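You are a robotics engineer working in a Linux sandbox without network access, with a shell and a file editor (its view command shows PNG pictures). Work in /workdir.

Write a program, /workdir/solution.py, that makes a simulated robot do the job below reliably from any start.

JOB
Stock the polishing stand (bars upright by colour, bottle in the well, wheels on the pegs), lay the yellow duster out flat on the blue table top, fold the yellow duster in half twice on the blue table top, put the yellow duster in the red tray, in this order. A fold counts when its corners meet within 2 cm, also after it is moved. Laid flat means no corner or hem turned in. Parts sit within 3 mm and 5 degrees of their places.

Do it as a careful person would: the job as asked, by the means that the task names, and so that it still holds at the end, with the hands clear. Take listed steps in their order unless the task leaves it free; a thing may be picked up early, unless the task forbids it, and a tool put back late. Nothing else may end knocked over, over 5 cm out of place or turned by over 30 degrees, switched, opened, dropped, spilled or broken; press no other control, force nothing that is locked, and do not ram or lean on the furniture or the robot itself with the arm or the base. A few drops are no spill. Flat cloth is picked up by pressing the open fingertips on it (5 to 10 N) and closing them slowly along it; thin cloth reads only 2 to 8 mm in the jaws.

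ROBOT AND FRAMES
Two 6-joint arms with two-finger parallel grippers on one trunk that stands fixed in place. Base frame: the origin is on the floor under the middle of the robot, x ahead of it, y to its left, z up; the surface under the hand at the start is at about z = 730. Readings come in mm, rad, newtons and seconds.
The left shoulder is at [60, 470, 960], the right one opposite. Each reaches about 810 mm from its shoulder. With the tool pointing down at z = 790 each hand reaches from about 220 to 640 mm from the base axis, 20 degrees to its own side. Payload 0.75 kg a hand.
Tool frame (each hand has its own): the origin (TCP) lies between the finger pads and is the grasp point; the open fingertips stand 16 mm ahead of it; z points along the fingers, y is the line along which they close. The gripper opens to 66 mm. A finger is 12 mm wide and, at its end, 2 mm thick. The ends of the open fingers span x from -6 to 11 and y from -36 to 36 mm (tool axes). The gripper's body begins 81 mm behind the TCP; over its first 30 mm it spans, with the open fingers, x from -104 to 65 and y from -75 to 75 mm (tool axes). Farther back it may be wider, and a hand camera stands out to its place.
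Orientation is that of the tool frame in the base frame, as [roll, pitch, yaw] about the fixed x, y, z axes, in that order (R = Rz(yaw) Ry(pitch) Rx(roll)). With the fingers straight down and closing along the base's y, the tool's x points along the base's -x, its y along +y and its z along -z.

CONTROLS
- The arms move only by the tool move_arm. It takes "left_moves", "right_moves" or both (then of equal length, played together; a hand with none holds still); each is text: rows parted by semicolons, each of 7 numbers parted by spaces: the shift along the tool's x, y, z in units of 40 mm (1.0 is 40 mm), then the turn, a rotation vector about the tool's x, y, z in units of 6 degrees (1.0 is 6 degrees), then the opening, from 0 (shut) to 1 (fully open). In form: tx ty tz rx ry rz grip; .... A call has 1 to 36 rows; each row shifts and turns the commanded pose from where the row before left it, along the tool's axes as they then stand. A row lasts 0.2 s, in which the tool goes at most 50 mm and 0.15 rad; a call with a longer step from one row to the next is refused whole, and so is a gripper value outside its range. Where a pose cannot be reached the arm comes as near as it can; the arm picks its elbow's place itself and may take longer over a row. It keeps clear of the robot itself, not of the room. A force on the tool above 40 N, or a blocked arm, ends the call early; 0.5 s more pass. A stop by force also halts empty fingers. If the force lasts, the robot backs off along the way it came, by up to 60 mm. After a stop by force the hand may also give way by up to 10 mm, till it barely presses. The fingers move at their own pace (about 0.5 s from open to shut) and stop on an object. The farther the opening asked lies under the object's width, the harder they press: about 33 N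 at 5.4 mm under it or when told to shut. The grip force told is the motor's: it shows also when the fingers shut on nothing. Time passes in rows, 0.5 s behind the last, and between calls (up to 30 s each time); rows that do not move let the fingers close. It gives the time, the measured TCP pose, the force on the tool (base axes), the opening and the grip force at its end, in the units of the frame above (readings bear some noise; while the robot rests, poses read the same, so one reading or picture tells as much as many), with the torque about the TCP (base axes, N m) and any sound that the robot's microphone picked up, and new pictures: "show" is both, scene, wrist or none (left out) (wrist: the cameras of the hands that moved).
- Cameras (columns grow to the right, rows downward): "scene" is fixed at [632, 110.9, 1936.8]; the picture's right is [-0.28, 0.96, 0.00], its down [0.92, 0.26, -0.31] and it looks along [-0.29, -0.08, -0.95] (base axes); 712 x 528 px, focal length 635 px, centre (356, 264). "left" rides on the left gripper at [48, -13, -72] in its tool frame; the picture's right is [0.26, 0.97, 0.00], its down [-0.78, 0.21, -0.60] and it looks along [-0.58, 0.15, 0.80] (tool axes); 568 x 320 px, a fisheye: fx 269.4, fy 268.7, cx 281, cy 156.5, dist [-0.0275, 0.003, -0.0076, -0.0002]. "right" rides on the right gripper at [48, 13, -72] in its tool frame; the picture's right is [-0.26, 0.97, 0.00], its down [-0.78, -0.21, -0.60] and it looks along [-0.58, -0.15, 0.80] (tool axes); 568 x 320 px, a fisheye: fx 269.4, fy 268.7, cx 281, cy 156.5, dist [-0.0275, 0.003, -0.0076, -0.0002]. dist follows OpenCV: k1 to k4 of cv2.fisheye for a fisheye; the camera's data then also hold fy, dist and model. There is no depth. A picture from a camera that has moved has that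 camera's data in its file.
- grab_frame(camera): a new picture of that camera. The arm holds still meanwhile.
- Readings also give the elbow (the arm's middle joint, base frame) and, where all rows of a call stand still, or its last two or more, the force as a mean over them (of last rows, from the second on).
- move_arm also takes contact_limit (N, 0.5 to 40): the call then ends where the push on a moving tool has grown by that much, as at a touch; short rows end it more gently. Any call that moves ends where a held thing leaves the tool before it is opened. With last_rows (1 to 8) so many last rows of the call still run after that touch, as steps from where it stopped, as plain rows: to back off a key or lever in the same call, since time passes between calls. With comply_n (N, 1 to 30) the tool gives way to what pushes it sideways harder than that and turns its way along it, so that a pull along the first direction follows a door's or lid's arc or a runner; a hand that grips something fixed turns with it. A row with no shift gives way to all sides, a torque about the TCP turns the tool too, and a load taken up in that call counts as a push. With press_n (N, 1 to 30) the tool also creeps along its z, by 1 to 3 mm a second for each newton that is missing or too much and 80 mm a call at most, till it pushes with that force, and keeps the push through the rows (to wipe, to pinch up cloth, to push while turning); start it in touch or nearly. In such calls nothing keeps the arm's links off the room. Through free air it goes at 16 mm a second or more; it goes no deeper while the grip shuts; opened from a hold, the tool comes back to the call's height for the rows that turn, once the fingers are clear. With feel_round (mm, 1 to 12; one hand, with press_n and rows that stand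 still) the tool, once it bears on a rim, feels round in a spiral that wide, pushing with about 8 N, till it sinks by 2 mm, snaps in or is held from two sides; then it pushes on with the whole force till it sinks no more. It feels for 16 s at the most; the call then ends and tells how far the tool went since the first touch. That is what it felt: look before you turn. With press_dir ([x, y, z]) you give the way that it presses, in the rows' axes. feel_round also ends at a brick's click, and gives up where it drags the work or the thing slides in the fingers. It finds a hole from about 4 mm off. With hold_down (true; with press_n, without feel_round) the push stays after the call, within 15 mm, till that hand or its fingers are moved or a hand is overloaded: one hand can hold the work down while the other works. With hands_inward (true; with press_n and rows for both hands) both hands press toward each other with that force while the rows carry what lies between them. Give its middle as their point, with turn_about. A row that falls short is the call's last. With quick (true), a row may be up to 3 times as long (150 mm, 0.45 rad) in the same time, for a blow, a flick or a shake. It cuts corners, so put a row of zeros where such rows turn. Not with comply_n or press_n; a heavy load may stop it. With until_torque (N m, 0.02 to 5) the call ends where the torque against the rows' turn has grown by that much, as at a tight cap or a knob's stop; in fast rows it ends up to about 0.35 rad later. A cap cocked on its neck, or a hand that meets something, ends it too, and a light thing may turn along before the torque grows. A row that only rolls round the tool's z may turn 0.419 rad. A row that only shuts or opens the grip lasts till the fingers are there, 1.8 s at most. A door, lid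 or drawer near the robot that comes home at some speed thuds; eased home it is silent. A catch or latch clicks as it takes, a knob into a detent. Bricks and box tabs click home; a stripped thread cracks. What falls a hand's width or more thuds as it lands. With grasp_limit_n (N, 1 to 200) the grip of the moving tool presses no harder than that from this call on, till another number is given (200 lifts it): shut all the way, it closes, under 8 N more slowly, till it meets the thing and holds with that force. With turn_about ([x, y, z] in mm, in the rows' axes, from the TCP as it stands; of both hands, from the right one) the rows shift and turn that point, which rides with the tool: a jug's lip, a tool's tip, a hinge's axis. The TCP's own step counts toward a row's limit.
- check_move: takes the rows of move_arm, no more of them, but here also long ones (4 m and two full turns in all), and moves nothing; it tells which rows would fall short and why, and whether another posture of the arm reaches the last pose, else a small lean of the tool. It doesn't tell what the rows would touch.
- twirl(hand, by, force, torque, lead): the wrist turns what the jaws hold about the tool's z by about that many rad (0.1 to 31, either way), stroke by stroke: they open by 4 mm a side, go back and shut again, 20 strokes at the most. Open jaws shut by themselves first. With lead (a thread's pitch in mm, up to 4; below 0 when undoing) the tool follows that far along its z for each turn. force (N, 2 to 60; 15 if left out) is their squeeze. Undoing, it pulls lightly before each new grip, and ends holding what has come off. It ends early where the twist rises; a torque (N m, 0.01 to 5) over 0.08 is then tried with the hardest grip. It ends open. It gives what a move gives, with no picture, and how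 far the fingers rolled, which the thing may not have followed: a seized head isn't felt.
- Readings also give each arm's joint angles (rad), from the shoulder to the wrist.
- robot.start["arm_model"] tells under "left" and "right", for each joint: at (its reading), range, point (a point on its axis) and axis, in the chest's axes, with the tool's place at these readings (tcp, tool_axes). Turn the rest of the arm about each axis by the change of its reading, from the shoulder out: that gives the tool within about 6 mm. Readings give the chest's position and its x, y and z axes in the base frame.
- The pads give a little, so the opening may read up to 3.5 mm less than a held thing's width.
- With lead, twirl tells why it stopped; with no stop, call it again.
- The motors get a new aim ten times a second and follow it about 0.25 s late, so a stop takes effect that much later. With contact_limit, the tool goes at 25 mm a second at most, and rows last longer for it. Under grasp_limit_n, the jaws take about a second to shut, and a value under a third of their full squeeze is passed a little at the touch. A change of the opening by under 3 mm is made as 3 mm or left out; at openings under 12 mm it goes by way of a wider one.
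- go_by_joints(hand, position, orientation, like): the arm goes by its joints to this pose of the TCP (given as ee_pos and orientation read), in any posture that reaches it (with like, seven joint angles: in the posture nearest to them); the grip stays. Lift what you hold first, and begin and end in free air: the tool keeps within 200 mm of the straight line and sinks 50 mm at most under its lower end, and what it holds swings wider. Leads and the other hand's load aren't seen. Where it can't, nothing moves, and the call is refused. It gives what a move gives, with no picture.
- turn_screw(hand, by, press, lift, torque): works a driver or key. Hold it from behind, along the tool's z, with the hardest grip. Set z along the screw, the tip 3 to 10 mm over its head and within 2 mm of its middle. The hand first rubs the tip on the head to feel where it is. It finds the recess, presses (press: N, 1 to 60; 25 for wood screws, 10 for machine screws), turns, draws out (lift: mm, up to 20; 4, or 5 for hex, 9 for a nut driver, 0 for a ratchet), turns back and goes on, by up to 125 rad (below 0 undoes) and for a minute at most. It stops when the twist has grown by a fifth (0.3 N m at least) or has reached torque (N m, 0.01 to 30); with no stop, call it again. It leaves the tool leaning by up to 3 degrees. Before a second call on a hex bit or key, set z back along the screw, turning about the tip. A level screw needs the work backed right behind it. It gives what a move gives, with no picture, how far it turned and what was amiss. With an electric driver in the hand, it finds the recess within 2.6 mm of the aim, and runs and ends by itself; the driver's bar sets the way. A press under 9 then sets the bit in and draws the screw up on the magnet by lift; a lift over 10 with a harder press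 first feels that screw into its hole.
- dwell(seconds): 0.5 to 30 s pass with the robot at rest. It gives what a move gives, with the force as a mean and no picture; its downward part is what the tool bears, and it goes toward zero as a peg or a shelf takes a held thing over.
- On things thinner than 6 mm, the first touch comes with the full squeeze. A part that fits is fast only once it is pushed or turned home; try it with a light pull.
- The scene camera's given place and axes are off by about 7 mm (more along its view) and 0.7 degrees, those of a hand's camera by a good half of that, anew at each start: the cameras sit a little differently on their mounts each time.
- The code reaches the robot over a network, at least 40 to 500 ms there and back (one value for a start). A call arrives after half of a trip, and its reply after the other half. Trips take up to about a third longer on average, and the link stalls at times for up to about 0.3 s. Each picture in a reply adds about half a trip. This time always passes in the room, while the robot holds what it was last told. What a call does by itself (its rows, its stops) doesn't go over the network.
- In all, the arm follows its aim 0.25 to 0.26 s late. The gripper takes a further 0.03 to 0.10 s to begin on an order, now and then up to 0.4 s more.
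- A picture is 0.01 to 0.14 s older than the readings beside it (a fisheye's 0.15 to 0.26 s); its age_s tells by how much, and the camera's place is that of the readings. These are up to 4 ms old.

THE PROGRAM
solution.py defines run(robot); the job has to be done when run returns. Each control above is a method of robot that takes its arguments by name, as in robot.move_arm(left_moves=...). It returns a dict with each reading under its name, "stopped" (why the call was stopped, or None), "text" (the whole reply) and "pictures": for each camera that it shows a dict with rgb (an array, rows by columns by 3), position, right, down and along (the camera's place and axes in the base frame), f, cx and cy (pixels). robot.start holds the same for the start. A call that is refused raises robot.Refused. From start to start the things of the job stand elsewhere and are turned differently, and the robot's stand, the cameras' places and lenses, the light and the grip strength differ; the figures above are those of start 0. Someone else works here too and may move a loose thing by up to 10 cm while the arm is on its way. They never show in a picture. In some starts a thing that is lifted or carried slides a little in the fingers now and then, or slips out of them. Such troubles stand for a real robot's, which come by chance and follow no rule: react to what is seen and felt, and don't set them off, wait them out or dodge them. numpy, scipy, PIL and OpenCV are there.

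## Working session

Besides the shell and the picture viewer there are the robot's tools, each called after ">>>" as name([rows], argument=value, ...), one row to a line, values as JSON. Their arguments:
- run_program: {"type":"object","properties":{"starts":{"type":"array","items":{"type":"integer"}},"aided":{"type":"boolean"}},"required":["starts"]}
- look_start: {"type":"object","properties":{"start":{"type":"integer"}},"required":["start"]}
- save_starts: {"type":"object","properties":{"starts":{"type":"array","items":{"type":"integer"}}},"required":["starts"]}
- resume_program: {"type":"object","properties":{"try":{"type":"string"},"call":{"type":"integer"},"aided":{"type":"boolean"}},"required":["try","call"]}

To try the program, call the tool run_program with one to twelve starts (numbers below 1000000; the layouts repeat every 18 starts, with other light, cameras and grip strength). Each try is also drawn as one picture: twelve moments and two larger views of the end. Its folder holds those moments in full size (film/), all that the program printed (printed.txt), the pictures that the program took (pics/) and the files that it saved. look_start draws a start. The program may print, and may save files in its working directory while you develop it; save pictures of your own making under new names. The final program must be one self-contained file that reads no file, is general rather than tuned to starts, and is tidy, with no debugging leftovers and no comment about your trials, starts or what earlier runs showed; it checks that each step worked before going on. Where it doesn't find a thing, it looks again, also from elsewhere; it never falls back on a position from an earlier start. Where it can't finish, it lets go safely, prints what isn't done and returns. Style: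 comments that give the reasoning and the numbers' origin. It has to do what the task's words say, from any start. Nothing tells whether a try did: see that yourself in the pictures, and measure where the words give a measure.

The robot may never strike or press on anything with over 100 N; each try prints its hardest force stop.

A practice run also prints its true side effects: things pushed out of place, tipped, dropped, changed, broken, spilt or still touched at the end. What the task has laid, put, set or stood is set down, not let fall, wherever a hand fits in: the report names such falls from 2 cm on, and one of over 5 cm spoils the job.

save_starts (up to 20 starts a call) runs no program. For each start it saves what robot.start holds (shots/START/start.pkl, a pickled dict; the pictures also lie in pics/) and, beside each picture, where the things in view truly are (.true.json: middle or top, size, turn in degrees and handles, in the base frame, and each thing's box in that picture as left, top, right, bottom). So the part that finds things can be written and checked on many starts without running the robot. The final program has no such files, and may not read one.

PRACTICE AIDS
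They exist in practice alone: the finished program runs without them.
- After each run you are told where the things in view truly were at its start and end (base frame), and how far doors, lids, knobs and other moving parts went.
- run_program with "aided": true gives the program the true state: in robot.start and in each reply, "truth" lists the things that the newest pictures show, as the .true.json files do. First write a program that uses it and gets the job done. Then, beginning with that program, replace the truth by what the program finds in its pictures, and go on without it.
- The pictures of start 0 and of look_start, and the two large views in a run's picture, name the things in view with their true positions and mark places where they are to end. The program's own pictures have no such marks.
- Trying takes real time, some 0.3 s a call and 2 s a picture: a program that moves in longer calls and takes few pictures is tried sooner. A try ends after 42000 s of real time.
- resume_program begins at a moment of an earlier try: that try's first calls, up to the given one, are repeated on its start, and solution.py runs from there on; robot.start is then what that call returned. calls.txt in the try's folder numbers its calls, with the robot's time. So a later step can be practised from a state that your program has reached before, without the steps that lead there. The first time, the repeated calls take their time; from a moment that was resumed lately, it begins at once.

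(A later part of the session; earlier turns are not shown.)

```bash
cd /workdir; cat src/70_duster.py
```

```text
# ---------------------------------------------------------------- spreading the duster
#
# The duster keeps a crease wherever it is bent back sharply. So a corner that may be turned in is never
# pinched, and the piece in the jaws, which can't turn over, always goes in front when the duster is laid.

X, Y = np.eye(2)
# A hem is pinched with one finger on the bare table, so that no strip is left over that could turn under.
HEM_DEPTH, HEM_END = SPAN / 2 - 3.5, 15.0
HANG = SIDE - 14                        # of the duster below two such pinches
TRAIL = SIDE * 2 ** 0.5 - 28            # and below one such pinch
LAYER = 2.5                             # the duster's thickness
LONG_GRIP = 185.0                       # hands farther apart than this lean little, and hold most of a hem
OPEN_SHARE = 0.72                       # a duster that covers more of its area can't be lying double
TOE = 15 * DEG                          # bows the hanging duster so that its lower corners point away from the robot


class Spreader(Pincher):
    true_hem = X                        # the direction from the hem that the last lay left free, into the duster
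    moves_left = 90                     # it takes about ten to spread it, but luck varies widely

    @property
    def lane(self):
        """From where to where along y the table is free between stand and tray."""
        return self.stand(box_points(*STAND_BOX))[:, 1].max(), self.tray(TRAY)[:, 1].min()

    @property
    def bed(self):
        """The middle of the duster's place: in that lane, as near as platform and table allow."""
        near = max(PLATFORM_X + 84, self.table.p[0] - TABLE_HALF[0] + 20)
        # The right arm runs out of reach when the table stands far to the left, so keep to the stand's side.
        return np.array([near + SIDE / 2, min(self.lane[0] + SIDE / 2 + 34, np.mean(self.lane))])

    @property
    def farthest(self):
        """How far ahead the fingertips may go, for the rails on the wall."""
        return self.table.p[0] + TABLE_HALF[0] - 46

    def duster(self, height=2.0):
        """The duster's outline in a new picture from above."""
        for _ in range(3):
            view = self.look()
            cloth = cloth_in(view, height)
            if cloth:
                self.find_tray(view)
                return cloth
        raise Lost

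    def within_reach(self, middle, apart, toe=0.0):
        """Whether both hands, side by side, can hold the duster so far apart about this point."""
        columns, body = self.obstacles(), hand_points(8)
        return all(any(arm.room(pose) > 0.08 and columns.clearance(pose(body)) > 10 and pose(HAND_BODY)[:, 2].min() > TABLE_Z + 15
                       for pose in reaching(arm, middle + side * apart / 2 * np.r_[Y, 0], -side * np.pi / 2,
                                            least_lean(apart), self.rolls[arm.name] - side * toe))
                   for arm, side in zip(self.arms, (1, -1)))

    def hem_grip(self, cloth, hem, exact, deeper=0.0, away=False):
        """Both hands' poses as far apart on a hem as they can get, or None. With the hands side by side the
        hem faces the robot, or else `away` from it. An `exact` grip has both corners with the ridges along the hem."""
        stations = [HEM_END, hem.length - HEM_END]
        if not exact:
            stations += [station for trim in (20, 45, 70) for station in (HEM_END + trim, hem.length - HEM_END - trim)
                         if hem.length - trim > LONG_GRIP + 2 * HEM_END]
        options, grips = {}, []
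        for arm, station in itertools.product(self.arms, stations):
            at_corner = station < 30 or hem.whole and station > hem.length - 30
            spot = cloth.nearest(hem.start + station * hem.way) + (HEM_DEPTH + deeper) * hem.inward
            turns = (-10, 0, 10) if exact else (-10, 0, 10, 80, 90, 100) if at_corner else (-20, -10, 0, 10, 20, 70, 90, 110)
            options[arm, station] = self.pinch_options(arm, spot, hem.way, turns, SPAN)
        for left, right in itertools.permutations(stations, 2):
            if (abs(left - right) > min(LONG_GRIP, hem.length - 2 * HEM_END - 1)
                    and (cross(hem.inward, hem.way) * (left - right) < 0) == away):
                pair = self.best_pair(options[self.left, left], options[self.right, right])
                if pair:
                    grips.append((pair[0] - abs(left - right) / 20, *pair[1:]))
        return min(grips, key=lambda grip: grip[0])[1:] if grips else None

    def take_hem(self, hem, grip):
        """Pinch a hem. Returns how far apart to hold the hands, the y for their middle that keeps the duster
        in its lane, and how long it hangs."""
        note("HEM", hem.start, hem.end, hem.chance, hem.doubt)
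        apart = self.pinch_both(*grip) - 5
        spare = max(0.0, SIDE - 2 * HEM_END - apart)        # of the held hem, beyond the second hand
        corner_right = norm(tips(self.right)[:2] - hem.start) < hem.length / 2
        self.true_hem = X if spare > 0.8 * SIDE or hem.whole else Y if corner_right else -Y
        return apart, self.bed[1] - spare * (0.45 if corner_right else 0.0), np.hypot(HANG, 0.7 * spare)

    def fling(self, points, apart, toe=0.0):
        """Lift what both hands hold to the first of the points, take it through the others and let go."""
        here, start = (tips(self.left) + tips(self.right))[:2] / 2, points[0]
        via = at((2 * here + start[:2]) / 3, 0.5 * (start[2] - TABLE_Z))
        self.carry_both([via, start - 45 * UP, start], apart, toe=toe, fling=points[1:])
        self.let_go(*self.arms)

    def lay_back(self, hem, grip):
        """Take the duster by a hem that faces the robot, and lay it on its place from the far edge to the near one."""
        apart, y, length = self.take_hem(hem, grip)
        end, toe = np.array([self.bed[0] - SIDE / 2 + 30, y]), TOE * (apart > LONG_GRIP)
        run = min(265.0, self.farthest - 70 - end[0])
        while run > 200 and not self.within_reach(at(end + run * X, length + 40), apart, toe):
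            run -= 5
        note("run", run, apart)
        self.fling(flinging(end, X, run - 230, run, length), apart, toe)

    def lay_forward(self, hem, grip, away):
        """Take the duster by a hem and lay it so that the opposite hem lies before the robot.

        If the held hem faces the robot, this turns the duster over, and that hem is laid back on top of it.
        """
        apart, y, length = self.take_hem(hem, grip)
        end = np.array([self.bed[0] + SIDE / 2, y])
        start = max(0.0, end[0] - self.farthest + 30)
        while start < 80 and not self.within_reach(at(end - start * X, length + 40), apart):
            start += 5
        points = flinging(end, -X, start, 205, length)
        limit = end[0] - (0 if away else 95)
        while len(points) > 5 and not (points[-1][0] <= limit and self.within_reach(points[-1], apart)
                                       and self.within_reach(at(points[-1], 14), apart) | (not away)):
            points.pop()
        x, height = points[-1][0], points[-1][2] - TABLE_Z
        rest = [(x, 14)] if away else [(x, 0.7 * height), (x - 20, 0.4 * height), (x - 55, 26), (x - 80, 13)]
        note("run", start, apart, x, height)
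        if height > 14:
            points += list(paced([points[-1], *(at((x, y), height) for x, height in rest)], 24))[1:]
        self.true_hem = X
        self.fling(points, apart)

    def facing(self, cloth, hem):
        """The turn, and the place for the duster's middle, that bring a hem before both hands; or None."""
        angle = -angle_of(hem.inward)
        outline, ends = ((points - cloth.middle) @ rot_z(angle)[:2, :2].T for points in (cloth.outline, np.array([hem.start, hem.end])))
        near = self.bed[0] - SIDE / 2 + 8 if hem.length > LONG_GRIP else PLATFORM_X + 135     # close hands lean apart
        goal = np.array([min(near - ends[0, 0], self.farthest + 10 - outline[:, 0].max()), self.lane[0] + 28 - outline[:, 1].min()])
        reach = norm(goal + ends - self.right.shoulder[:2]).min()
        fits = goal[1] + outline[:, 1].max() < self.lane[1] + 10 and reach < 665 and abs(angle) < 75 * DEG    # more crumples it
        return (angle, goal) if fits and (abs(angle) > 10 * DEG or norm(goal - cloth.middle) > 12) else None

    def slide(self, cloth, angle, goal):
        """Press both open fingertips on the duster's middle, and turn and shift it on the table."""
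        arm, parts = self.left, eased(max(abs(angle) / 0.1, norm(goal - cloth.middle) / 8))
        heading = bearing(arm, (goal + cloth.middle) / 2) - angle / 2
        for lean in np.arange(0, 37, 9) * DEG:
            path = [tips_at(at(cloth.middle + part * (goal - cloth.middle), 0), heading + part * angle, lean) for part in [0, *parts]]
            if min(arm.room(pose) for pose in [hovering(path[0], 75), *path]) > 0.02:
                break
        note("SLIDE", angle / DEG, cloth.middle, goal)
        self.touch(arm, path[0], FULL_OPEN, 4)
        self.stroke(arm, [pose.raised(tips(arm)[2] - TABLE_Z) for pose in path[1:]], FULL_OPEN, 4)
        self.go(arm, hovering(arm.pose, FLIGHT), speed=15)
        self.true_hem = X

    def trail(self, cloth, deeper, repeats):
        """Hang the duster from one of its tips, which untangles it, and lay it out from there."""
        # It folds most easily along its threads, and those run with the hems.
        places = [(-corner.inward, [(corner.point + (HEM_END + deeper) * leg + (HEM_DEPTH + deeper) * unit(other - other @ leg * leg), leg)
                                    if corner.angle > 70 * DEG else (corner.inside(28 + deeper), leg)
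                                    for leg, other in itertools.permutations(corner.legs)])
                  for corner in sorted(cloth.corners(), key=lambda corner: -corner.chance)]
        skip = max(0, repeats - 1) % 3          # taken by the same tip again, it falls the same way
        places = places[skip:] + places[:skip]
        for arm, (out, spots) in itertools.product(self.arms, places + [(X, [(cloth.middle, X), (cloth.middle, Y)])]):
            options = [option for spot, way in spots for option in self.pinch_options(arm, spot, way, (-10, 0, 10), SPAN + deeper)]
            if options:
                break
        # The tip is to go in front, and the wrist has to be able to turn it there.
        turn = self.trail_course() - angle_of(out)
        pose = min(options, key=lambda option: option[0] + abs(wrap(heading_of(option[1]) + turn + 45 * DEG)), default=(0, None))[1]
        self.pinch(arm, pose, SPAN + deeper)
        if arm is self.left:
            self.lay_trail(-45 * DEG + np.clip(wrap(heading_of(pose) + turn + 45 * DEG), -0.8, 0.8))
        else:                           # only fetch it
            self.carry(arm, [tips(arm) + 380 * UP, at(self.bed - (60, 60), 380)])

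    def trail_course(self):
        return max(42 * DEG, np.arccos(min(1.0, (self.farthest - 75 - PLATFORM_X - 130) / TRAIL)))

    def lay_trail(self, heading):
        """Lay what the left hand holds from the near right to the far left. What hangs lowest is always one of
        the duster's own corners, and that comes to lie before both hands."""
        arm, way = self.left, rot_z(self.trail_course())[:2, 0]
        end = np.array([PLATFORM_X + 130, self.bed[1] - 145]) + TRAIL * way
        start, *points = flinging(end, -way, TRAIL - 240, TRAIL - 10, TRAIL + 15)
        self.carry(arm, [at(tips(arm), max(200, tips(arm)[2] - TABLE_Z)), start - 40 * UP, start], heading, fling=points)
        self.let_go(arm)
        self.true_hem = X

    def pinning(self, point, level, way, width, step):
        """The pose with one fingertip at a point and the other `width` away along `way`, lower by `step`.
        Without that step the hand has the axes `level`."""
        R = rot(np.arctan(step / max(width, 25)) * np.cross(UP, np.r_[way, 0])) @ level
        return Pose(point - R @ PINCH + R[:, 1] * np.sign(R[:2, 1] @ way) * width / 2, R)

    def unroll(self, spot, way, lead, thickness, turns=(0, -15, 15)):
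        """Set the shut jaws down `lead` mm before a spot and slide them there. Then one fingertip pins the duster,
        and the other, a layer higher, strokes on along `way`."""
        options = [(*option, arm) for arm in self.arms
                   for option in self.pinch_options(arm, spot + 33 * way, left_of(way), turns, FULL_OPEN)]
        for _, level, arm in sorted(options, key=lambda option: option[0]):
            along = unit(level.R[:2, 1]) * np.sign(level.R[:2, 1] @ way)
            pin = spot + 25 * (way - along)
            first, last = (self.pinning(at(point, thickness), level.R, along, 0, -LAYER) for point in (pin - lead * along, pin))
            if min(arm.room(first), arm.room(hovering(first, 75))) > 0.02:
                self.park(self.other(arm))
                self.fly(arm, hovering(first, 75), opening=0)
                self.go(arm, first.raised(4), last.raised(4), speed=10)
                self.press(arm, 4, 4 + thickness)
                pin, widths = tips(arm), np.linspace(13, FULL_OPEN, 11)
                self.stroke(arm, [self.pinning(pin, level.R, along, width, -LAYER) for width in widths], widths, 4)
                note("unroll", arm.name, pin - (0, 0, 730), tips(arm) - pin)
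                self.go(arm, hovering(arm.pose, FLIGHT), speed=15)
                return
        note("unroll out of reach")

    def iron(self, cloth, corners):
        """Open corners that are turned onto the duster."""
        middle = cloth.quad().mean(0)
        for corner in corners:
            out, short = unit(corner - middle), norm(cloth.nearest(corner) - corner)
            note("IRON", corner, short)
            # The corner's tip lies twice as far in as its fold.
            self.unroll(corner - (2 * short + 15) * out, out, 0, LAYER, range(-45, 46, 15))

    def put_down(self, arm):
        """Lay what one hand holds on the duster's place, clear of stand and tray, and let go."""
        end = self.bed - (SIDE / 2 - 30, 95)
        try:
            if holding(arm) and tips(arm)[2] > TABLE_Z + 60:
                if arm is self.left:
                    return self.lay_trail(None)
                self.carry(arm, [at(end + step * X, height) for step, height in ((190, 300), (120, 220), (20, 60), (0, 12))],
                           heading_of(arm.pose))
        except Lost:
            pass
        self.let_go(arm)

    def release(self):
        """Put down whatever the hands hold, and take them out of the picture. The left has more reach and goes last."""
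        if holding(self.left) and self.right.width < 16:
            self.let_go(self.right)
            self.park(self.right)
        for arm in sorted(self.arms, key=holding):
            if arm.width < 16:
                self.put_down(arm)
            self.park(arm)

    def likely_hems(self, cloth, last, sheet):
        """The hems worth pinching after the lay `last`, the most promising first."""
        opened = cloth.area > OPEN_SHARE * SIDE ** 2
        # Where that lay should have left a true hem, it may look less like one.
        trust = {"O": 0.6, "F": 0.6, "W": 0.2}.get(last, 0.0)
        # If the duster has come out short, the hem that was held is the one that lies turned in.
        suspect = opened and last in ("W", "L") and not (sheet and cloth.frame()[2][0] > SIDE - 8)

        def merit(hem):
            place = -1 if suspect and hem.inward[0] > 0.7 else hem.inward @ (self.true_hem * (not suspect, 1))
            return 2 * place + 4 * hem.chance + 3 * hem.whole + min(hem.length, SIDE - 10) / 12 - max(hem.doubt, 2.5)

        # On an open duster any long hem is a better bet than to begin anew.
        hems = [hem for hem in (cloth.sides() if sheet else cloth.hems()) if opened and hem.length > LONG_GRIP
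                or hem.chance + trust * (hem.inward @ self.true_hem > 0.5) > 0.58]
        return sorted(hems, key=merit, reverse=True)

    def next_move(self, cloth, done):
        """A letter for the move that the duster needs next, and that move. `done` has the letters so far:
        Trail, Walk along a part of a hem, Lay by a whole hem, Forward, Over, Iron, Rotate, and ! where one failed."""
        failures, share = done[-6:].count("!"), cloth.area / SIDE ** 2
        lays = "".join(letter for letter in done.split("T")[-1] if letter in "WLFO")
        opened, turned, deeper = share > OPEN_SHARE, lays.endswith(("O", "F")), 3.0 * (failures % 3)
        anew = "T", lambda: self.trail(cloth, 2 * deeper, done[len(done.rstrip("T!")):].count("T"))
        # A duster that lies double passes for a smaller one, and a lay by its corners only clamps the layers.
        doubled = lays.endswith("LL") and not opened
        if not (done or opened) or doubled or len(lays) + failures >= (14 if opened or turned else 7 if share > 0.6 else 4):
            return anew
        sheet = share > 0.85 and cloth.square()
        if (sheet or turned) and not done.endswith("I"):
            corners = [corner for corner, short in zip(cloth.quad(), cloth.shortfalls())
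                       if BLUNT <= short < 45 and (sheet or corner[0] < cloth.middle[0])]
            if corners:
                return "I", lambda: self.iron(cloth, corners)
        # A corner that ironing hasn't opened is turned under. If a fling doesn't free it, it has to come on top.
        since = done.replace("O", "T").split("T")[-1]
        over = sheet and since.count("LI") + since.count("WI") > 1
        hems = self.likely_hems(cloth, lays[-1:], sheet)
        for hem in hems:
            for away, exact in itertools.product((False, True), (True, False) if hem.whole else (False,)):
                if away and not (hem.whole or opened and hem.length > LONG_GRIP + 2 * HEM_END):
                    continue
                grip = self.hem_grip(cloth, hem, exact, deeper, away)
                if grip and (away or over):
                    return "F" if away else "O", lambda: self.lay_forward(hem, grip, away)
                if grip:
                    return "L" if hem.whole else "W", lambda: self.lay_back(hem, grip)
                if hem.whole and not exact and hem.inward[0] > 0.8 and not done.endswith("R") and self.facing(cloth, hem):
                    return "R", lambda: self.slide(cloth, *self.facing(cloth, hem))
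        for hem in hems if "R" not in done[-2:] else ():
            if self.facing(cloth, hem):
                return "R", lambda: self.slide(cloth, *self.facing(cloth, hem))
        return anew

    def spread(self):
        """Lay the duster out flat. Returns its outline.

        Trailed, it shows a corner with a stretch of its hems. Held there and at a point of one hem, it hangs
        with that corner's other hem free, and so that shows whole when it is laid. By that it is laid out.
        """
        done = ""
        while self.moves_left > 0:
            self.moves_left -= 1
            try:
                cloth = self.duster()
                cloth_truth(self, "SPREAD?")
                note("RECT", cloth.frame()[2], cloth.shortfalls(), cloth.area ** .5, [(round(float(k.doubt), 1), round(float(k.chance), 1)) for k in cloth.corners() if k.doubt < 4.5], [(round(h.length), h.whole) for h in cloth.hems()])
                self.done = done  # dbg
                checkpoint(self)
                # A corner that has been ironed open stands up a little, and so looks shorter.
                if cloth.flat(BLUNT + 4 * done.endswith("I")):
                    note("FLAT")
                    return cloth
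                letter, move = self.next_move(cloth, done)
                done += letter
                note("DOING", done)
                move()
            except Lost:
                done += "!"
                note("LOST", done, [l.split(", in ")[1] for l in traceback.format_exc().split("\n") if ", in " in l][1:])
            self.release()
        raise Failed("the duster could not be laid out flat")
```

```bash
cd /workdir/sim; cat cl.py rig.py j11.py sweep.py an.py e4.py; python3 an.py j11; ps aux | grep sweep
```

```text
"""my own rough model of the duster (numpy, guessed parameters) and two floating hands; mm, vertex mass 1"""
import os; os.environ['OMP_NUM_THREADS']=os.environ['OPENBLAS_NUM_THREADS']='1'
import sys; sys.path.insert(0,'/workdir/dev')
import numpy as np, time, cv2, scipy.sparse as sp
from scipy.spatial.transform import Rotation
N=13; NV=N*N; G=9810.
def cr(u,v): return u[:,[1,2,0]]*v[:,[2,0,1]]-u[:,[2,0,1]]*v[:,[1,2,0]]
def dot(u,v): return np.einsum('ij,ij->i',u,v)
FV=np.array([(x,side*out,16-up) for side in (1,-1) for up in (0,60) for x in (-1.4-0.19*up,8.2+0.15*up) for out in (0,2+0.45*up)]); FS=np.repeat([1,-1],8)
FQ=[(0,1,3,2),(0,2,6,4),(1,3,7,5),(0,1,5,4),(2,3,7,6)]
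FT=np.array([t for a,b,c,d in FQ for t in ((a,b,c),(a,c,d))]); FE=np.array([(0,1),(1,3),(3,2),(2,0),(0,4),(1,5),(2,6),(3,7)])
DEF=dict(dt=0.0008,mut=0.4,muc=0.5,muf=1.0,c=22.,yld=45.,tray=(400,425),ks=0.25,kd=0.25,kc=1.,air=0.5,b=0.,thick=2.5)
class Sim:
    def __init__(s,**k):
        P=s.P={**DEF,**k}; h=292/(N-1); g=(np.arange(N)-6)*h; s.x0=np.array([(x,y,0) for x in g for y in g])/1000
        s.tri=np.array([t for i in range(N-1) for j in range(N-1) for a in [i*N+j] for t in ((a,a+N,a+N+1),(a,a+N+1,a+1))]); E={}
        for t in s.tri:
            for i in range(3): E[t[i],t[(i+1)%3]]=t[(i+2)%3]
        s.H=np.array([(a,b,c,E[b,a]) for (a,b),c in E.items() if a<b and (b,a) in E]); s.E=np.array(sorted({tuple(sorted(e)) for e in E})); ne=len(s.E)
        s.D=sp.csr_matrix((np.tile([-1.,1],ne),s.E.ravel(),np.arange(ne+1)*2),(ne,NV)); s.DT=s.D.T.tocsr(); s.L0=np.linalg.norm(s.D@s.x0,axis=1)*1000; s.L=s.L0.copy()
        s.ke=np.where(s.L0>h*1.1,P['kd'],P['ks'])
        L=np.linalg.norm(s.x0[s.H[:,0]]-s.x0[s.H[:,1]],axis=1)*1000; s.k=P['c']**3*G/h**2*L*L/(h*h)*2*P['dt']**2; s.rest=np.zeros(len(L)); s.th=np.zeros(len(L)); s.idx=(s.H.T[:,:,None]*3+np.arange(3)).ravel()
        tx,ty=P['tray']; rim=np.array([(tx+a*102.5,ty+b*102.5,z) for z in (-5,24) for a,b in ((1,1),(-1,1),(-1,-1),(1,-1))]); o=NV+32
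        s.x=np.vstack([s.x0*1000,np.zeros((32,3)),rim]); s.v=np.zeros_like(s.x)      # v: mm per step
        s.AT=np.vstack([s.tri,*[FT+NV+8*i for i in range(4)],[(o+a,o+b,o+c) for i in range(4) for j in [(i+1)%4] for a,b,c in ((i,j,j+4),(i,j+4,i+4))]])
        s.AE=np.vstack([s.E,*[FE+NV+8*i for i in range(4)],[(o+4+i,o+4+(i+1)%4) for i in range(4)]]); V=np.arange(len(s.x))
        s.okVT=~(V[:,None,None]==s.AT).any(2)&((V[:,None]<NV)|(s.AT[:,0]<NV))
        s.okEE=~(s.E[:,None,:,None]==s.AE[None,:,None,:]).any((2,3))&(np.arange(ne)[:,None]<np.arange(len(s.AE)))
        s.aim={}; s.ext={}; s.kick=0; s.pins={}; s.ids=np.zeros(0,int); s.n=s.T=np.zeros((0,3)); s.xb=None; s.count=0; s.TT=np.zeros((NV,2)); s.fb=0
        for n,y in (('left',1),('right',-1)): s.put(n,np.array([0,1000.*y,500]),np.eye(3),66)
    def X(s): return s.x[:NV].copy()
    def setX(s,X): s.x[:NV]=X; s.v[:]=0; s.xb=None; s.L=np.linalg.norm(s.D@X,axis=1)
    def bend(s):
        a,b,c,d=(s.x[s.H[:,i]] for i in range(4)); e=b-a; ca=c-a; da=d-a; n1=cr(e,ca); n2=cr(da,e); l2=dot(e,e); l=np.sqrt(l2)
        th=np.arctan2(dot(cr(n2,n1),e)/l,dot(n1,n2)); dth=(th-s.th+np.pi)%(2*np.pi)-np.pi; s.th=th=s.th+dth
        y=np.radians(s.P['yld']); s.rest=np.clip(s.rest,np.minimum(th,3.1)-y,np.maximum(th,-3.1)+y)
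        T=-s.k*(th-s.rest+s.P['b']*th+dth*1.5+6*(th-th.clip(-3.04,3.04)))
        g1=n1*(T*l/np.maximum(dot(n1,n1),5e4))[:,None]; g2=n2*(T*l/np.maximum(dot(n2,n2),5e4))[:,None]; gb=-(dot(ca,e)/l2)[:,None]*g1-(dot(da,e)/l2)[:,None]*g2
        s.fb=np.bincount(s.idx,np.concatenate([-g1-g2-gb,gb,g1,g2]).ravel(),3*NV).reshape(-1,3)-s.v[:NV]*s.P['air']*s.P['dt']; s.fb[:,2]-=G*s.P['dt']**2*(1-s.kick)
    def broad(s):
        x=s.x.astype(np.float32); s.xb=s.x.copy(); m=7; T=x[s.AT]; lo,hi=T.min(1)-m,T.max(1)+m; ok=s.okVT.copy()
        for k in range(3): ok&=(x[:,None,k]>lo[:,k])&(x[:,None,k]<hi[:,k])
        s.vt=np.nonzero(ok); T=x[s.AE]; lo,hi=T.min(1)-m/2,T.max(1)+m/2; ok=s.okEE.copy(); ne=len(s.E)
        for k in range(3): ok&=(hi[:ne,None,k]>lo[:,k])&(lo[:ne,None,k]<hi[:,k])
        i,j=np.nonzero(ok); a=x[s.E[i,0]]; u=x[s.E[i,1]]-a; c=x[s.AE[j,0]]; w=x[s.AE[j,1]]-c; r=a-c; A,B,C,D,E=dot(u,u),dot(u,w),dot(w,w),dot(u,r),dot(w,r)
        p=((B*E-C*D)/(A*C-B*B+1)).clip(0,1); q=((B*p+E)/C).clip(0,1); p=((B*q-D)/A).clip(0,1); d=r+p[:,None]*u-q[:,None]*w; k=dot(d,d)<m*m; s.ee=i[k],j[k]
    def narrow(s):
        x=s.x
        if s.xb is None or np.abs(x-s.xb).max()>3.5: s.broad()
        i,j=s.vt; t=s.AT[j]; a=x[t[:,0]]; u=x[t[:,1]]-a; w=x[t[:,2]]-a; r=x[i]-a; A,B,C,D,E=dot(u,u),dot(u,w),dot(w,w),dot(u,r),dot(w,r); det=A*C-B*B+1e-6
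        p=(C*D-B*E)/det; q=(A*E-B*D)/det; k=np.flatnonzero((p>-.02)&(q>-.02)&(p+q<1.02)); p,q=p[k],q[k]
        I1=np.c_[i[k],t[k]]; W1=np.c_[np.ones(len(k)),p+q-1,-p,-q]; n1=cr(u[k],w[k]); id1=i[k]*1000+j[k]
        i,j=s.ee; a=x[s.E[i,0]]; u=x[s.E[i,1]]-a; c=x[s.AE[j,0]]; w=x[s.AE[j,1]]-c; r=a-c; A,B,C,D,E=dot(u,u),dot(u,w),dot(w,w),dot(u,r),dot(w,r); det=A*C-B*B+1e-6
        p=(B*E-C*D)/det; q=(A*E-B*D)/det; k=np.flatnonzero((p>0)&(p<1)&(q>0)&(q<1)&(det>0.06*A*C)); p,q=p[k],q[k]
        I=np.vstack([I1,np.c_[s.E[i[k]],s.AE[j[k]]]]); W=np.vstack([W1,np.c_[1-p,p,q-1,-q]]); n=np.vstack([n1,cr(u[k],w[k])]); ids=np.r_[id1,1000000+i[k]*1000+j[k]]
        n/=np.sqrt(dot(n,n))[:,None]+1e-9; gap=dot(n,np.einsum('ij,ijk->ik',W,x[I])); sign=np.sign(gap); T=np.zeros_like(n)
        if len(s.ids):
            at=np.searchsorted(s.ids,ids).clip(0,len(s.ids)-1); old=s.ids[at]==ids; sign[old]=np.sign(dot(s.n[at[old]],n[old])); T[old]=s.T[at[old]]
        gap*=sign; k=(gap<5)&(gap>-2.5); I,W=I[k],W[k]; s.n=(n*sign[:,None])[k]; s.ids=ids[k]; s.T=T[k]; rigid=(I>=NV).any(1)
        s.W=sp.csr_matrix((W.ravel(),I.ravel(),np.arange(len(I)+1)*4),(len(I),len(x))); s.WT=s.W.T
        s.thick=np.where(rigid,1.0,s.P['thick']); s.mu=np.where((I>=NV+32).any(1),s.P['mut'],np.where(rigid,s.P['muf'],s.P['muc']))
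        aW=np.abs(W)*(I<NV); load=np.bincount(I.ravel(),(aW*aW.sum(1)[:,None]).ravel(),len(x)); s.kk=np.minimum(0.2,0.9/(load[I].max(1,initial=0)+1e-6))[:,None]
    def step(s):
        P=s.P; x,v=s.x,s.v; s.count+=1
        if s.xb is None or s.count>=s.next: s.narrow(); s.next=s.count+int(np.clip(1.2/(np.abs(v).max()+1e-6),3,24))
        if s.count%3==0: s.bend()
        e=s.D@x[:NV]; L=np.sqrt(dot(e,e)); dl=L-s.L0; f=s.fb-s.DT@(e*((s.ke*np.maximum(dl,dl*P['kc'])+0.08*(L-s.L))/L)[:,None]); s.L=L
        if len(s.ids):
            u=s.W@v; un=dot(u,s.n); pen=s.thick-dot(s.W@x,s.n); Nf=np.maximum(0,pen-0.5*un)*(pen>0); ut=u-un[:,None]*s.n; T=s.T+ut
            T*=np.minimum(1,s.mu*Nf/(np.sqrt(dot(T,T))+1e-12))[:,None]; f+=(s.WT@(s.kk*(Nf[:,None]*s.n-1.5*T+0.5*s.T)))[:NV]; s.T=T
        pen=1.25-x[:NV,2]; Nf=np.maximum(0,pen-0.7*v[:NV,2])*(pen>0); T=s.TT+v[:NV,:2]; T*=np.minimum(1,P['mut']*Nf/(np.hypot(T[:,0],T[:,1])+1e-12))[:,None]; f[:,2]+=0.25*Nf; f[:,:2]-=0.15*(1.7*T-0.7*s.TT); s.TT=T
        v[:NV]+=f
        for n,(vs,W,Wi,A) in s.pins.items():
            h=s.sl(n); v[vs]+=(Wi@(0.25*(A@x[h]-W@x[vs])+0.6*(A@v[h]-W@v[vs]))).clip(-1.5,1.5)
        x+=v
    def sl(s,n): o=NV+16*(n=='right'); return slice(o,o+16)
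    def fix(s,n,items):
        if not items: s.pins.pop(n,None); return
        vs=np.unique([s.tri[t] for t,*_ in items]); W=np.zeros((len(items),len(vs))); A=np.zeros((len(items),16))
        for i,(t,b,loc,side) in enumerate(items):
            W[i,np.searchsorted(vs,s.tri[t])]=b
            for k,sd in enumerate((1,-1)): A[i,8*k:8*k+8]=np.r_[loc,1]@np.linalg.pinv(np.c_[FV[8*k:8*k+8],np.ones(8)])*(0.5 if side==0 else side==sd)
        s.pins[n]=vs,W,W.T@np.linalg.inv(W@W.T+0.05*np.eye(len(W))),A
    def cast(s,o,u):
        """(distance, triangle, weights) of the layers on a line"""
        T=s.X()[s.tri]; A=np.stack([T[:,1]-T[:,0],T[:,2]-T[:,0],np.tile(-u,(len(T),1))],2); ok=np.abs(np.linalg.det(A))>1; A[~ok]=np.eye(3)
        r=np.linalg.solve(A,(o-T[:,0])[...,None])[...,0]; hit=ok&(r[:,0]>=0)&(r[:,1]>=0)&(r[:,:2].sum(1)<1)
        return sorted([(r[t,2],t,(1-r[t,0]-r[t,1],r[t,0],r[t,1])) for t in np.flatnonzero(hit)],key=lambda h:h[0])
    def under(s,n,p,R,w):
        out=[]
        for side in (1,-1):
            for x in (-1.4,8.2):
                o=p+R@(x,side*(w/2+1),16); o[2]=0; out.append((side,o,s.cast(o,np.array([0,0,1.]))))
        return out
    def clamp(s,n):
        p,R,w=s.hand(n); items=[]; layers=0; s.ext.pop(n,0)
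        for x,z in ((-1.4,14),(8.2,14),(3.4,6),(3.4,-2)):
            hits=[h for h in s.cast(p+R@(x,0,z),R[:,1]) if abs(h[0])<w/2+3]; layers=max(layers,len(hits))
            items+=[(t,b,(x,(i-(len(hits)-1)/2)*2.4,z),0) for i,(_,t,b) in enumerate(hits)]
        s.fix(n,items); return layers
    def hand(s,n): a=s.aim[n]; return a[0]*1000,a[1],a[2]*1000
    def verts(s,p,R,w,n=None): return (FV+np.outer(FS*w/2,(0,1,0))+np.outer(2.5*(FS==s.ext.get(n,0)),(0,0,1)))@R.T+p
    def put(s,n,p,R,w): s.aim[n]=[p/1000,R.copy(),w/1000]; s.x[s.sl(n)]=s.verts(p,R,w); s.v[s.sl(n)]=0; s.xb=None
    def row(s,goals,T=0.2):
        m=max(1,round(T/0.04)); k=int(T/m/s.P['dt']); was={n:s.verts(*s.hand(n),n) for n in s.aim}
        for n,(p,R,w) in goals.items(): s.aim[n]=[p/1000,R.copy(),w/1000]
        for j in range(m):
            for n in s.aim: s.v[s.sl(n)]=(was[n]+(j+1)/m*(s.verts(*s.hand(n),n)-was[n])-s.x[s.sl(n)])/k*(0.27 if s.lag and n in s.pins else 1)
            s.next=0
            for i in range(k): s.step()
        s.v[NV:]=0
    lag=False
    def save(s): return dict(x=s.X(),rest=s.rest.copy(),th=s.th.copy())
    def load(s,S): s.setX(S['x']); s.rest=S['rest'].copy(); s.th=S['th'].copy(); s.pins={}; s.ids=np.zeros(0,int)
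    def corners(s): return s.X()[[0,N*(N-1),N*N-1,N-1]]
"""the program's own motions on the model"""
from cl import *
from dry import *
import lib,dry
Z=np.array([0,0,730.])
def cloth_truth(*a): pass
lib.cloth_truth=cloth_truth
def outline(X,tri):
    im=np.zeros((1000,900),np.uint8)
    for t in tri: cv2.fillConvexPoly(im,np.rint((X[t,:2]+(0,300))*8).astype(np.int32),1,shift=3)
    P=gaussian_filter1d(max(cv2.findContours(im,cv2.RETR_EXTERNAL,cv2.CHAIN_APPROX_NONE)[0],key=len)[:,0]-(0,300.),2.0,axis=0,mode='wrap')
    if cross(P,np.roll(P,-1,0)).sum()<0: P=P[::-1]
    c=Cloth.__new__(Cloth); a=np.r_[0,np.cumsum(norm(P-np.roll(P,-1,0)))]
    c.outline=np.array([np.interp(np.arange(0,a[-1],STEP),a[:-1],x) for x in P.T]).T; c.area=cross(P,np.roll(P,-1,0)).sum()/2
    c.middle=mask_pixels(im).mean(0)-(0,300); c.free=np.ones(len(c.outline),bool); return c
def draw(s,X=None,az=35,el=28,scale=1.5,centre=None,size=(420,300),hands=True):
    X=s.X() if X is None else X; c=(X.min(0)+X.max(0))/2 if centre is None else centre; e=np.array([np.cos(az*DEG)*np.cos(el*DEG),np.sin(az*DEG)*np.cos(el*DEG),np.sin(el*DEG)]); r=unit(np.cross(UP,e)); u=np.cross(e,r)
    pr=lambda P:np.c_[(P-c)@r*scale+size[0]/2,-(P-c)@u*scale+size[1]/2,(P-c)@e]; V=pr(X); im=np.full((size[1],size[0],3),(120,140,170),np.uint8); zb=np.full(im.shape[:2],-1e9); L=unit(np.array([.3,-.4,.85]))
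    for t in s.tri:
        A=V[t]; x0,y0=np.floor(A[:,:2].min(0)).astype(int).clip(0); x1,y1=np.minimum(np.ceil(A[:,:2].max(0)).astype(int)+1,size); M=np.c_[A[:,:2],np.ones(3)]
        if x1<=x0 or y1<=y0 or abs(np.linalg.det(M))<1: continue
        yy,xx=np.mgrid[y0:y1,x0:x1]; b=np.dstack([xx,yy,np.ones_like(xx)])@np.linalg.inv(M); z=b@A[:,2]; m=(b.min(2)>=-1e-6)&(z>zb[y0:y1,x0:x1])
        n=unit(np.cross(X[t[1]]-X[t[0]],X[t[2]]-X[t[0]])); col=np.array((250,215,60) if n@e>0 else (250,150,70))*(0.62+0.38*(n@L)*np.sign(n@e))
        zb[y0:y1,x0:x1][m]=z[m]; im[y0:y1,x0:x1][m]=(col*np.where(b.min(2)[m]<0.025,0.8,1)[:,None]).astype(np.uint8)
    for k,i in enumerate([0,N*(N-1),N*N-1,N-1]): q=tuple(V[i,:2].astype(int).tolist()); cv2.circle(im,q,2,(255,0,255),-1); cv2.putText(im,str(k),(q[0]+3,q[1]),0,.35,(120,0,120),1)
    for n in s.aim if hands else ():
        p,R,w=s.hand(n)
        for side in (1,-1): cv2.polylines(im,[pr(p+np.array([(-9,side*w/2,-24),(-1.4,side*w/2,16),(8.2,side*w/2,16),(14,side*w/2,-24)])@R.T)[:,:2].astype(np.int32)],False,(0,0,0),1)
    return im
class Rig:
    def __init__(r,ck='109_start54/ck236.pkl',**k):
        w=r.w=restore('/workdir/runs/'+ck); s=r.s=Sim(tray=w.tray.p[:2],**k); r.held={}; r.film=[]; r.every=0; r.count=0; r.view={}
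        w.play=r.play; w.hold_still=r.still; w.press=r.press; w.fly=r.fly; w.park=r.park; w.duster=lambda h=0: outline(s.X(),s.tri); w.look=lambda *a:None; w.rig=r
    def flat(r,turn=0,yaw=0.,shift=(0,0),seed=0,noise=0.):
        s=r.s; s.setX(s.x0*1000@rot_z(turn*np.pi/2+yaw).T+(*(r.w.bed+shift),1.3)); s.rest=np.random.default_rng(seed).normal(0,noise*DEG,len(s.rest)); s.th[:]=0; r.park(); s.row({},0.3)
    def crease(r,corner,kind,angle):
        """a set that makes a corner stand up"""
        s=r.s; ij=np.array(np.divmod(s.H[:,:2],N)).transpose(1,2,0); d=np.abs(ij-[(0,0),(N-1,0),(N-1,N-1),(0,N-1)][corner]); k=d.sum(2)
        if corner%2: s.rest[(k==kind).all(1)]=angle*DEG
        else: s.rest[(d.max(2)==kind).all(1)]=0.8*angle*DEG; s.rest[(d[...,0]==d[...,1]).all(1)&(d.max((1,2))<=kind)]=0*angle*DEG
    def snap(r,**k): r.film.append(draw(r.s,**{**r.view,**k}))
    def park(r,*arms):
        for a in arms or r.w.arms: r.s.put(a.name,np.array([0,1000. if a.name=='left' else -1000,500]),DOWN,66); a.width=a.opening=66; r.s.pins.pop(a.name,None); r.held.pop(a.name,None)
    def fly(r,arm,goal,opening=None,**k):
        arm.width=arm.opening=arm.opening if opening is None else opening; r.s.put(arm.name,goal.p-Z,goal.R,arm.width); arm.read_q=arm.solve(goal)-arm.offset
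    def press(r,arm,force,way):
        s,n,P=r.s,arm.name,arm.pose; w=s.hand(n)[2]; U=s.under(n,P.p-Z,P.R,w); tipz=[(P.p-Z+P.R@(x,side*(w/2+1),16))[2] for side in (1,-1) for x in (-1.4,8.2)]
        if n in r.held: U=[(side,o,[h for h in hits if h[0]<z+1]) for (side,o,hits),z in zip(U,tipz)]
        gaps=np.array([z-(1+1.5*len(h) if h else 0) for z,(_,_,h) in zip(tipz,U)]); P=P.raised(-gaps.min()); gaps-=gaps.min()
        items=[(t,b,P.R.T@(o+(0,0,1.2+1.9*i)-P.p+Z)-(0,side*w/2,0),side) for k,(side,o,hits) in enumerate(U) if gaps[k//2*2:k//2*2+2].min()<1.6 for i,(_,t,b) in enumerate(hits) if r.all_layers or i==len(hits)-1]
        for k in (0,2):
            if not U[k][2] and not U[k+1][2]: s.ext[n]=U[k][0]
        s.row({n:(P.p-Z,P.R,s.aim[n][2]*1000)},0.15); s.fix(n,items); s.row({},0.1); arm.read_q=arm.solve(P)-arm.offset; r.held.pop(n,None)
    all_layers=True
    def still(r,openings,rows=1,**o): r.play({a:[a.pose]*rows for a in openings},{a:np.resize(v,rows) for a,v in openings.items()},pressing=True)
    def play(r,paths,openings=None,pressing=False,**o):
        s=r.s; count=max(map(len,paths.values())); s.lag=not pressing and not openings and all(a.name in r.held for a in paths)
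        for a in paths:
            if not pressing and a.name not in r.held: s.pins.pop(a.name,None)
        for i in range(count):
            goals={}; shut=[]
            for a,path in paths.items():
                P=path[min(i,len(path)-1)]; ws=np.atleast_1d((openings or {}).get(a,a.opening)); wd=ws[min(i,len(ws)-1)]; n=a.name
                if wd>0 and n in r.held: r.held.pop(n); s.pins.pop(n,None)
                if wd==0 and a.opening>0: shut.append(a)
                a.opening=wd; a.width=wd if n not in r.held else a.width; goals[n]=(P.p-Z,P.R,8. if a in shut else r.held.get(n,wd)); a.read_q=a.solve(P)-a.offset
            idle=not s.pins and np.abs(s.v).max()<30*s.P['dt'] and all(g[0][2]-25>s.X()[:,2].max() and s.hand(n)[0][2]-25>s.X()[:,2].max() for n,g in goals.items())
            if idle:
                for n,g in goals.items(): s.put(n,*g)
                continue
            s.kick=0
            for a in paths:
                if pressing and i<2 and a.name in s.pins and a.name not in r.held and goals[a.name][2]<s.hand(a.name)[2]:
                    p,R,wd=s.hand(a.name); L=(s.X()-p)@R; s.kick=s.kick+25*((np.abs(L[:,0]-3.4)<26)&(np.abs(L[:,1])<wd/2-10))
            s.row(goals); s.kick=0
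            for a in shut:
                k=s.clamp(a.name); a.width=1+1.3*k if k else 0; r.held[a.name]=2.5*k+0.5; s.aim[a.name][2]=r.held[a.name]/1000
            r.count+=1
            if r.every and r.count%r.every==0: r.snap()
        if s.lag: s.row({},0.5); s.lag=False
    def report(r,tag=''):
        r.park(); r.s.row({},0.4); c=r.w.duster(); m,ahead,size=c.frame(); C=r.s.corners(); local=np.c_[(C[:,:2]-m)@np.array([ahead,left_of(ahead)]).T,C[:,2]]
        g=[(round(norm(C[i]-C[j])),round(norm((C[i]-C[j])[:2]))) for i in range(4) for j in range(i) if norm(C[i]-C[j])<120]
        print('=',tag,np.round(local).astype(int).tolist(),'top',round(r.s.X()[:,2].max()),'GAP',g if len(g)<3 else np.max(g,0),np.round(size),'t %.0f'%(time.time()-T0),flush=True); return c
T0=time.time()
def strip(k):
    g=np.random.default_rng(k); mu=round(g.uniform(.55,.9),2); P=dict(c=[14,15,16,17,18,20][k//2],yld=round(g.uniform(40,55)),mut=mu,muc=mu,b=.2); r=Rig(**P); w=r.w; w.settle=lambda *a:0; f='/workdir/sim/st/h%d.pkl'%k; r.park()
    if not os.path.exists(f):
        r.flat(noise=4,turn=k%2,seed=k); go=w.let_go; w.let_go=lambda *a: go(w.right); w.fold_across(w.duster()); w.let_go=go; pickle.dump((r.s.save(),tips(w.left),tips(w.right)),open(f,'wb'))
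    S,l,rt=pickle.load(open(f,'rb')); r.park(); r.s.load(S); a=w.left
    X=r.s.X(); top=X[np.argmax(X[:,2]*(X[:,1]>l[1]-30))]; tilt=np.arctan2(top[0]-l[0],top[2]-9)
    r.fly(a,tips_at(l,82*DEG,0,tilt),opening=6); k2=r.s.clamp('left'); a.width=3.6; a.opening=0; r.held['left']=5.5; r.s.row({},0.2); w.ends=l,rt
    return r,{**P,'turn':k%2,'k':k,'layers':k2}
def turn(w,spy=False,**k):
    a=w.left; l,rt=w.ends; O=(l+rt)[:2]/2; ahead=-left_of(unit((l-rt)[:2])); path=page_path(l,O+rng.normal(0,1.5,2),ahead,**k)
    for part in np.array_split(np.arange(len(path)),4 if spy else 1):
        w.bear({a:[path[i] for i in part]})
        if spy: peek(w,'')
    w.let_go(a)
B=dict(far=(48,12),R=(134,8),lead=(15,20),lean=(12,15),pitch=(-3,15),elead=(12,10),elean=(8,14),epitch=(-10,14),over=(8,6),speed=(22,5),late=(2,12),tug=(0,8),back=(0,7))
def feasible(w,a):
    ahead=rot_z(SKEW)[:2,0]
    for y in (45,135,233):
        O=np.array([327.,y]); path=page_path(at(O+138*left_of(ahead),5),O,ahead,**{**a,'speed':40})
        if min(w.left.room(p) for p in path)<0: return False
    return 12<a['speed']<36
def fit(n=320,part=0.25):
    L=[json.loads(l) for l in open(name+'.log')][-n:] if os.path.exists(name+'.log') else []
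    m,sd=np.array(list(B.values()),float).T
    if len(L)<120: return m,sd
    g=np.array([l['g3'] for l in L]); k=np.array([l['k'] for l in L]); rank=np.array([np.mean(g[k==k[i]]<g[i])+0.5/np.sum(k==k[i]) for i in range(len(L))])
    A=np.array([[l[x] for x in B] for l in L])[rank<part]; return A.mean(0),np.maximum(A.std(0),0.55*sd)
def job(r,w,c,P):
    m,sd=fit()
    while True:
        a=dict(zip(B,rng.normal(m,sd).round(1).tolist()))
        if feasible(w,a): break
    P.update(a); turn(w,**a)
"""python3 sweep.py name seconds : random trials of job() from name.py on cached strips; appends to name.log"""
from rig import *
import io,contextlib,pickle,json
exec(open('/workdir/dev/folds.py').read()); name=sys.argv[1]; rng=np.random.default_rng(); U=lambda a,b: round(float(rng.uniform(a,b)),1); pick=lambda *v: v[rng.integers(len(v))]
def peek(*a): pass
def strip(k):
    g=np.random.default_rng(k); mu=round(g.uniform(.55,.9),2); P=dict(c=[14,15,16,17,18,20][k//2],yld=round(g.uniform(40,55)),mut=mu,muc=mu,b=.2); r=Rig(**P); r.w.settle=lambda *a:0; f='/workdir/sim/st/%d.pkl'%k; r.park()
    if not os.path.exists(f):
        r.flat(noise=4,turn=k%2,seed=k); f1c(r.w,r.w.duster(),pitch=35,x=295); r.report(); pickle.dump(r.s.save(),open(f,'wb'))
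    r.s.load(pickle.load(open(f,'rb'))); return r,{**P,'turn':k%2,'k':k}
def gaps(r):
    C=r.s.corners(); D=C[:,None]-C; return round(norm(D).max(),1),round(norm(D[...,:2]).max(),1)
def slip_off(w,arms,way,far):
    widths=np.array([13.,22.]); w.play({a:[a.pose.moved(a.pose.R[:,1]*-np.sign(a.pose.R[:2,1]@way)*x/2) for x in widths] for a in arms},{a:widths for a in arms})
    w.play({a:through([a.pose,a.pose.moved(np.r_[far*way,4]),a.pose.moved(np.r_[(far+15)*way,50])],14) for a in arms})
def slip_off(w,arms,way,far): r=w.rig; r.s.P['air']=60; r.park(); r.s.row({},0.2); r.s.P['air']=.5
def hung(r,a): return tips(a)[2]-730-r.s.X()[:,2].min()+rng.normal(0,3)
exec(open(name+'.py').read())
if __name__=='__main__':
  while time.time()-T0<float(sys.argv[2]):
    out=io.StringIO(); P={}
    with contextlib.redirect_stdout(out):
        try: r,P=strip(int(rng.integers(12))); job(r,r.w,r.w.duster(),P); r.report(); P['g3'],P['g2']=gaps(r); P['top']=round(r.s.X()[:,2].max()); P['line']=out.getvalue().strip().split('\n')[-1]
        except Lost: P['g3']=P['g2']=99
    print(json.dumps(P),file=open(name+'.log','a'))
import json,sys,numpy as np
R=[json.loads(l) for l in open('/workdir/sim/'+sys.argv[1]+'.log')]
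if len(sys.argv)>2: R=[r for r in R if eval(sys.argv[2],{},r)]
key=sys.argv[3] if len(sys.argv)>3 else 'g3'
print(len(R),'median',np.median([r[key] for r in R]),'ok',np.mean([r[key]<20 for r in R]).round(2),'lost',sum(r[key]==99 for r in R))
for k in R[-1]:
    if k in ('g3','g2','line','top','k'): continue
    Q=[r for r in R if k in r]; v=np.array([r[k] for r in Q]); g=np.array([r[key] for r in Q]); u=np.unique(v)
    if len(u)==1: continue
    groups=[(str(x),v==x) for x in u] if len(u)<6 else [('%.3g..%.3g'%(a,b),(v>=a)&(v<=b)) for a,b in zip(np.percentile(v,[0,25,50,75]),np.percentile(v,[25,50,75,100]))]
    print(k.ljust(7),' | '.join('%s: %.0f %d%%'%(n,np.median(g[m]),100*np.mean(g[m]<20)) for n,m in groups))
"""python3 e4.py jN "k list" "call" out"""
import sys; A=sys.argv[:]
from sweep import *
import sweep; FILM=[]
def peek(w,tag): w.rig.snap(); print("  ",tag,w.rig.s.corners().astype(int).tolist())
sweep.peek=peek
for k in eval(A[2]):
    r,P=strip(k); w=r.w; c=w.duster(); print(P); r.view=dict(az=30,el=25,scale=1.5)
    try: exec(A[3]); r.report('end'); r.snap(az=45,el=45,scale=2)
    except Lost: print('lost'); r.snap()
    FILM+=r.film
show(FILM,int(A[5]) if len(A)>5 else 5,0.75,out='/workdir/v/%s.png'%A[4])
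191 median 20.8 ok 0.48 lost 0
c       14..15: 23 40% | 15..16: 21 44% | 16..18: 19 52% | 18..20: 21 46%
yld     43..44: 21 43% | 44..45: 21 44% | 45..52: 20 51% | 52..55: 24 43%
mut     0.58..0.64: 23 39% | 0.64..0.74: 23 49% | 0.74..0.83: 21 47% | 0.83..0.88: 20 51%
muc     0.58..0.64: 23 39% | 0.64..0.74: 23 49% | 0.74..0.83: 21 47% | 0.83..0.88: 20 51%
turn    0: 19 53% | 1: 22 40%
far     13.4..38.9: 20 50% | 38.9..44.5: 21 42% | 44.5..53.5: 19 51% | 53.5..81.9: 24 43%
R       118..129: 22 39% | 129..134: 26 37% | 134..138: 19 63% | 138..155: 20 52%
lead    -30.4..5.8: 26 27% | 5.8..20.1: 19 54% | 20.1..31: 19 56% | 31..69.6: 20 54%
lean    -16.8..0.4: 21 45% | 0.4..7.5: 22 47% | 7.5..12.4: 21 45% | 12.4..32.9: 21 50%
pitch   -34.6..-6.7: 23 42% | -6.7..2.1: 20 51% | 2.1..7.35: 22 41% | 7.35..30.2: 19 56%
elead   -12.3..4.45: 23 41% | 4.45..9.8: 18 51% | 9.8..15: 18 65% | 15..32.1: 24 32%
elean   -2.5..13.4: 23 42% | 13.4..18.1: 21 48% | 18.1..24.9: 21 46% | 24.9..37.2: 19 55%
epitch  -28.6..-1.75: 19 56% | -1.75..3.7: 20 51% | 3.7..8.75: 19 56% | 8.75..32.5: 27 27%
over    -8.3..3.75: 24 31% | 3.75..8.7: 22 46% | 8.7..11.8: 20 53% | 11.8..20.1: 18 58%
speed   12.7..19.4: 20 52% | 19.4..21.9: 19 56% | 21.9..24.5: 21 42% | 24.5..33.5: 23 44%
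late    -37.1..-6.8: 19 54% | -6.8..1.2: 23 41% | 1.2..8.3: 20 53% | 8.3..38.9: 22 43%
tug     -16.9..-3.35: 22 41% | -3.35..1.5: 20 50% | 1.5..7.2: 20 54% | 7.2..20.1: 21 46%
back    -18.4..-4.85: 19 54% | -4.85..-1: 22 43% | -1..3: 20 50% | 3..21.5: 23 40%
agent    10442  0.0  0.0   4320  2628 ?        S    03:33   0:00 grep sweep
```

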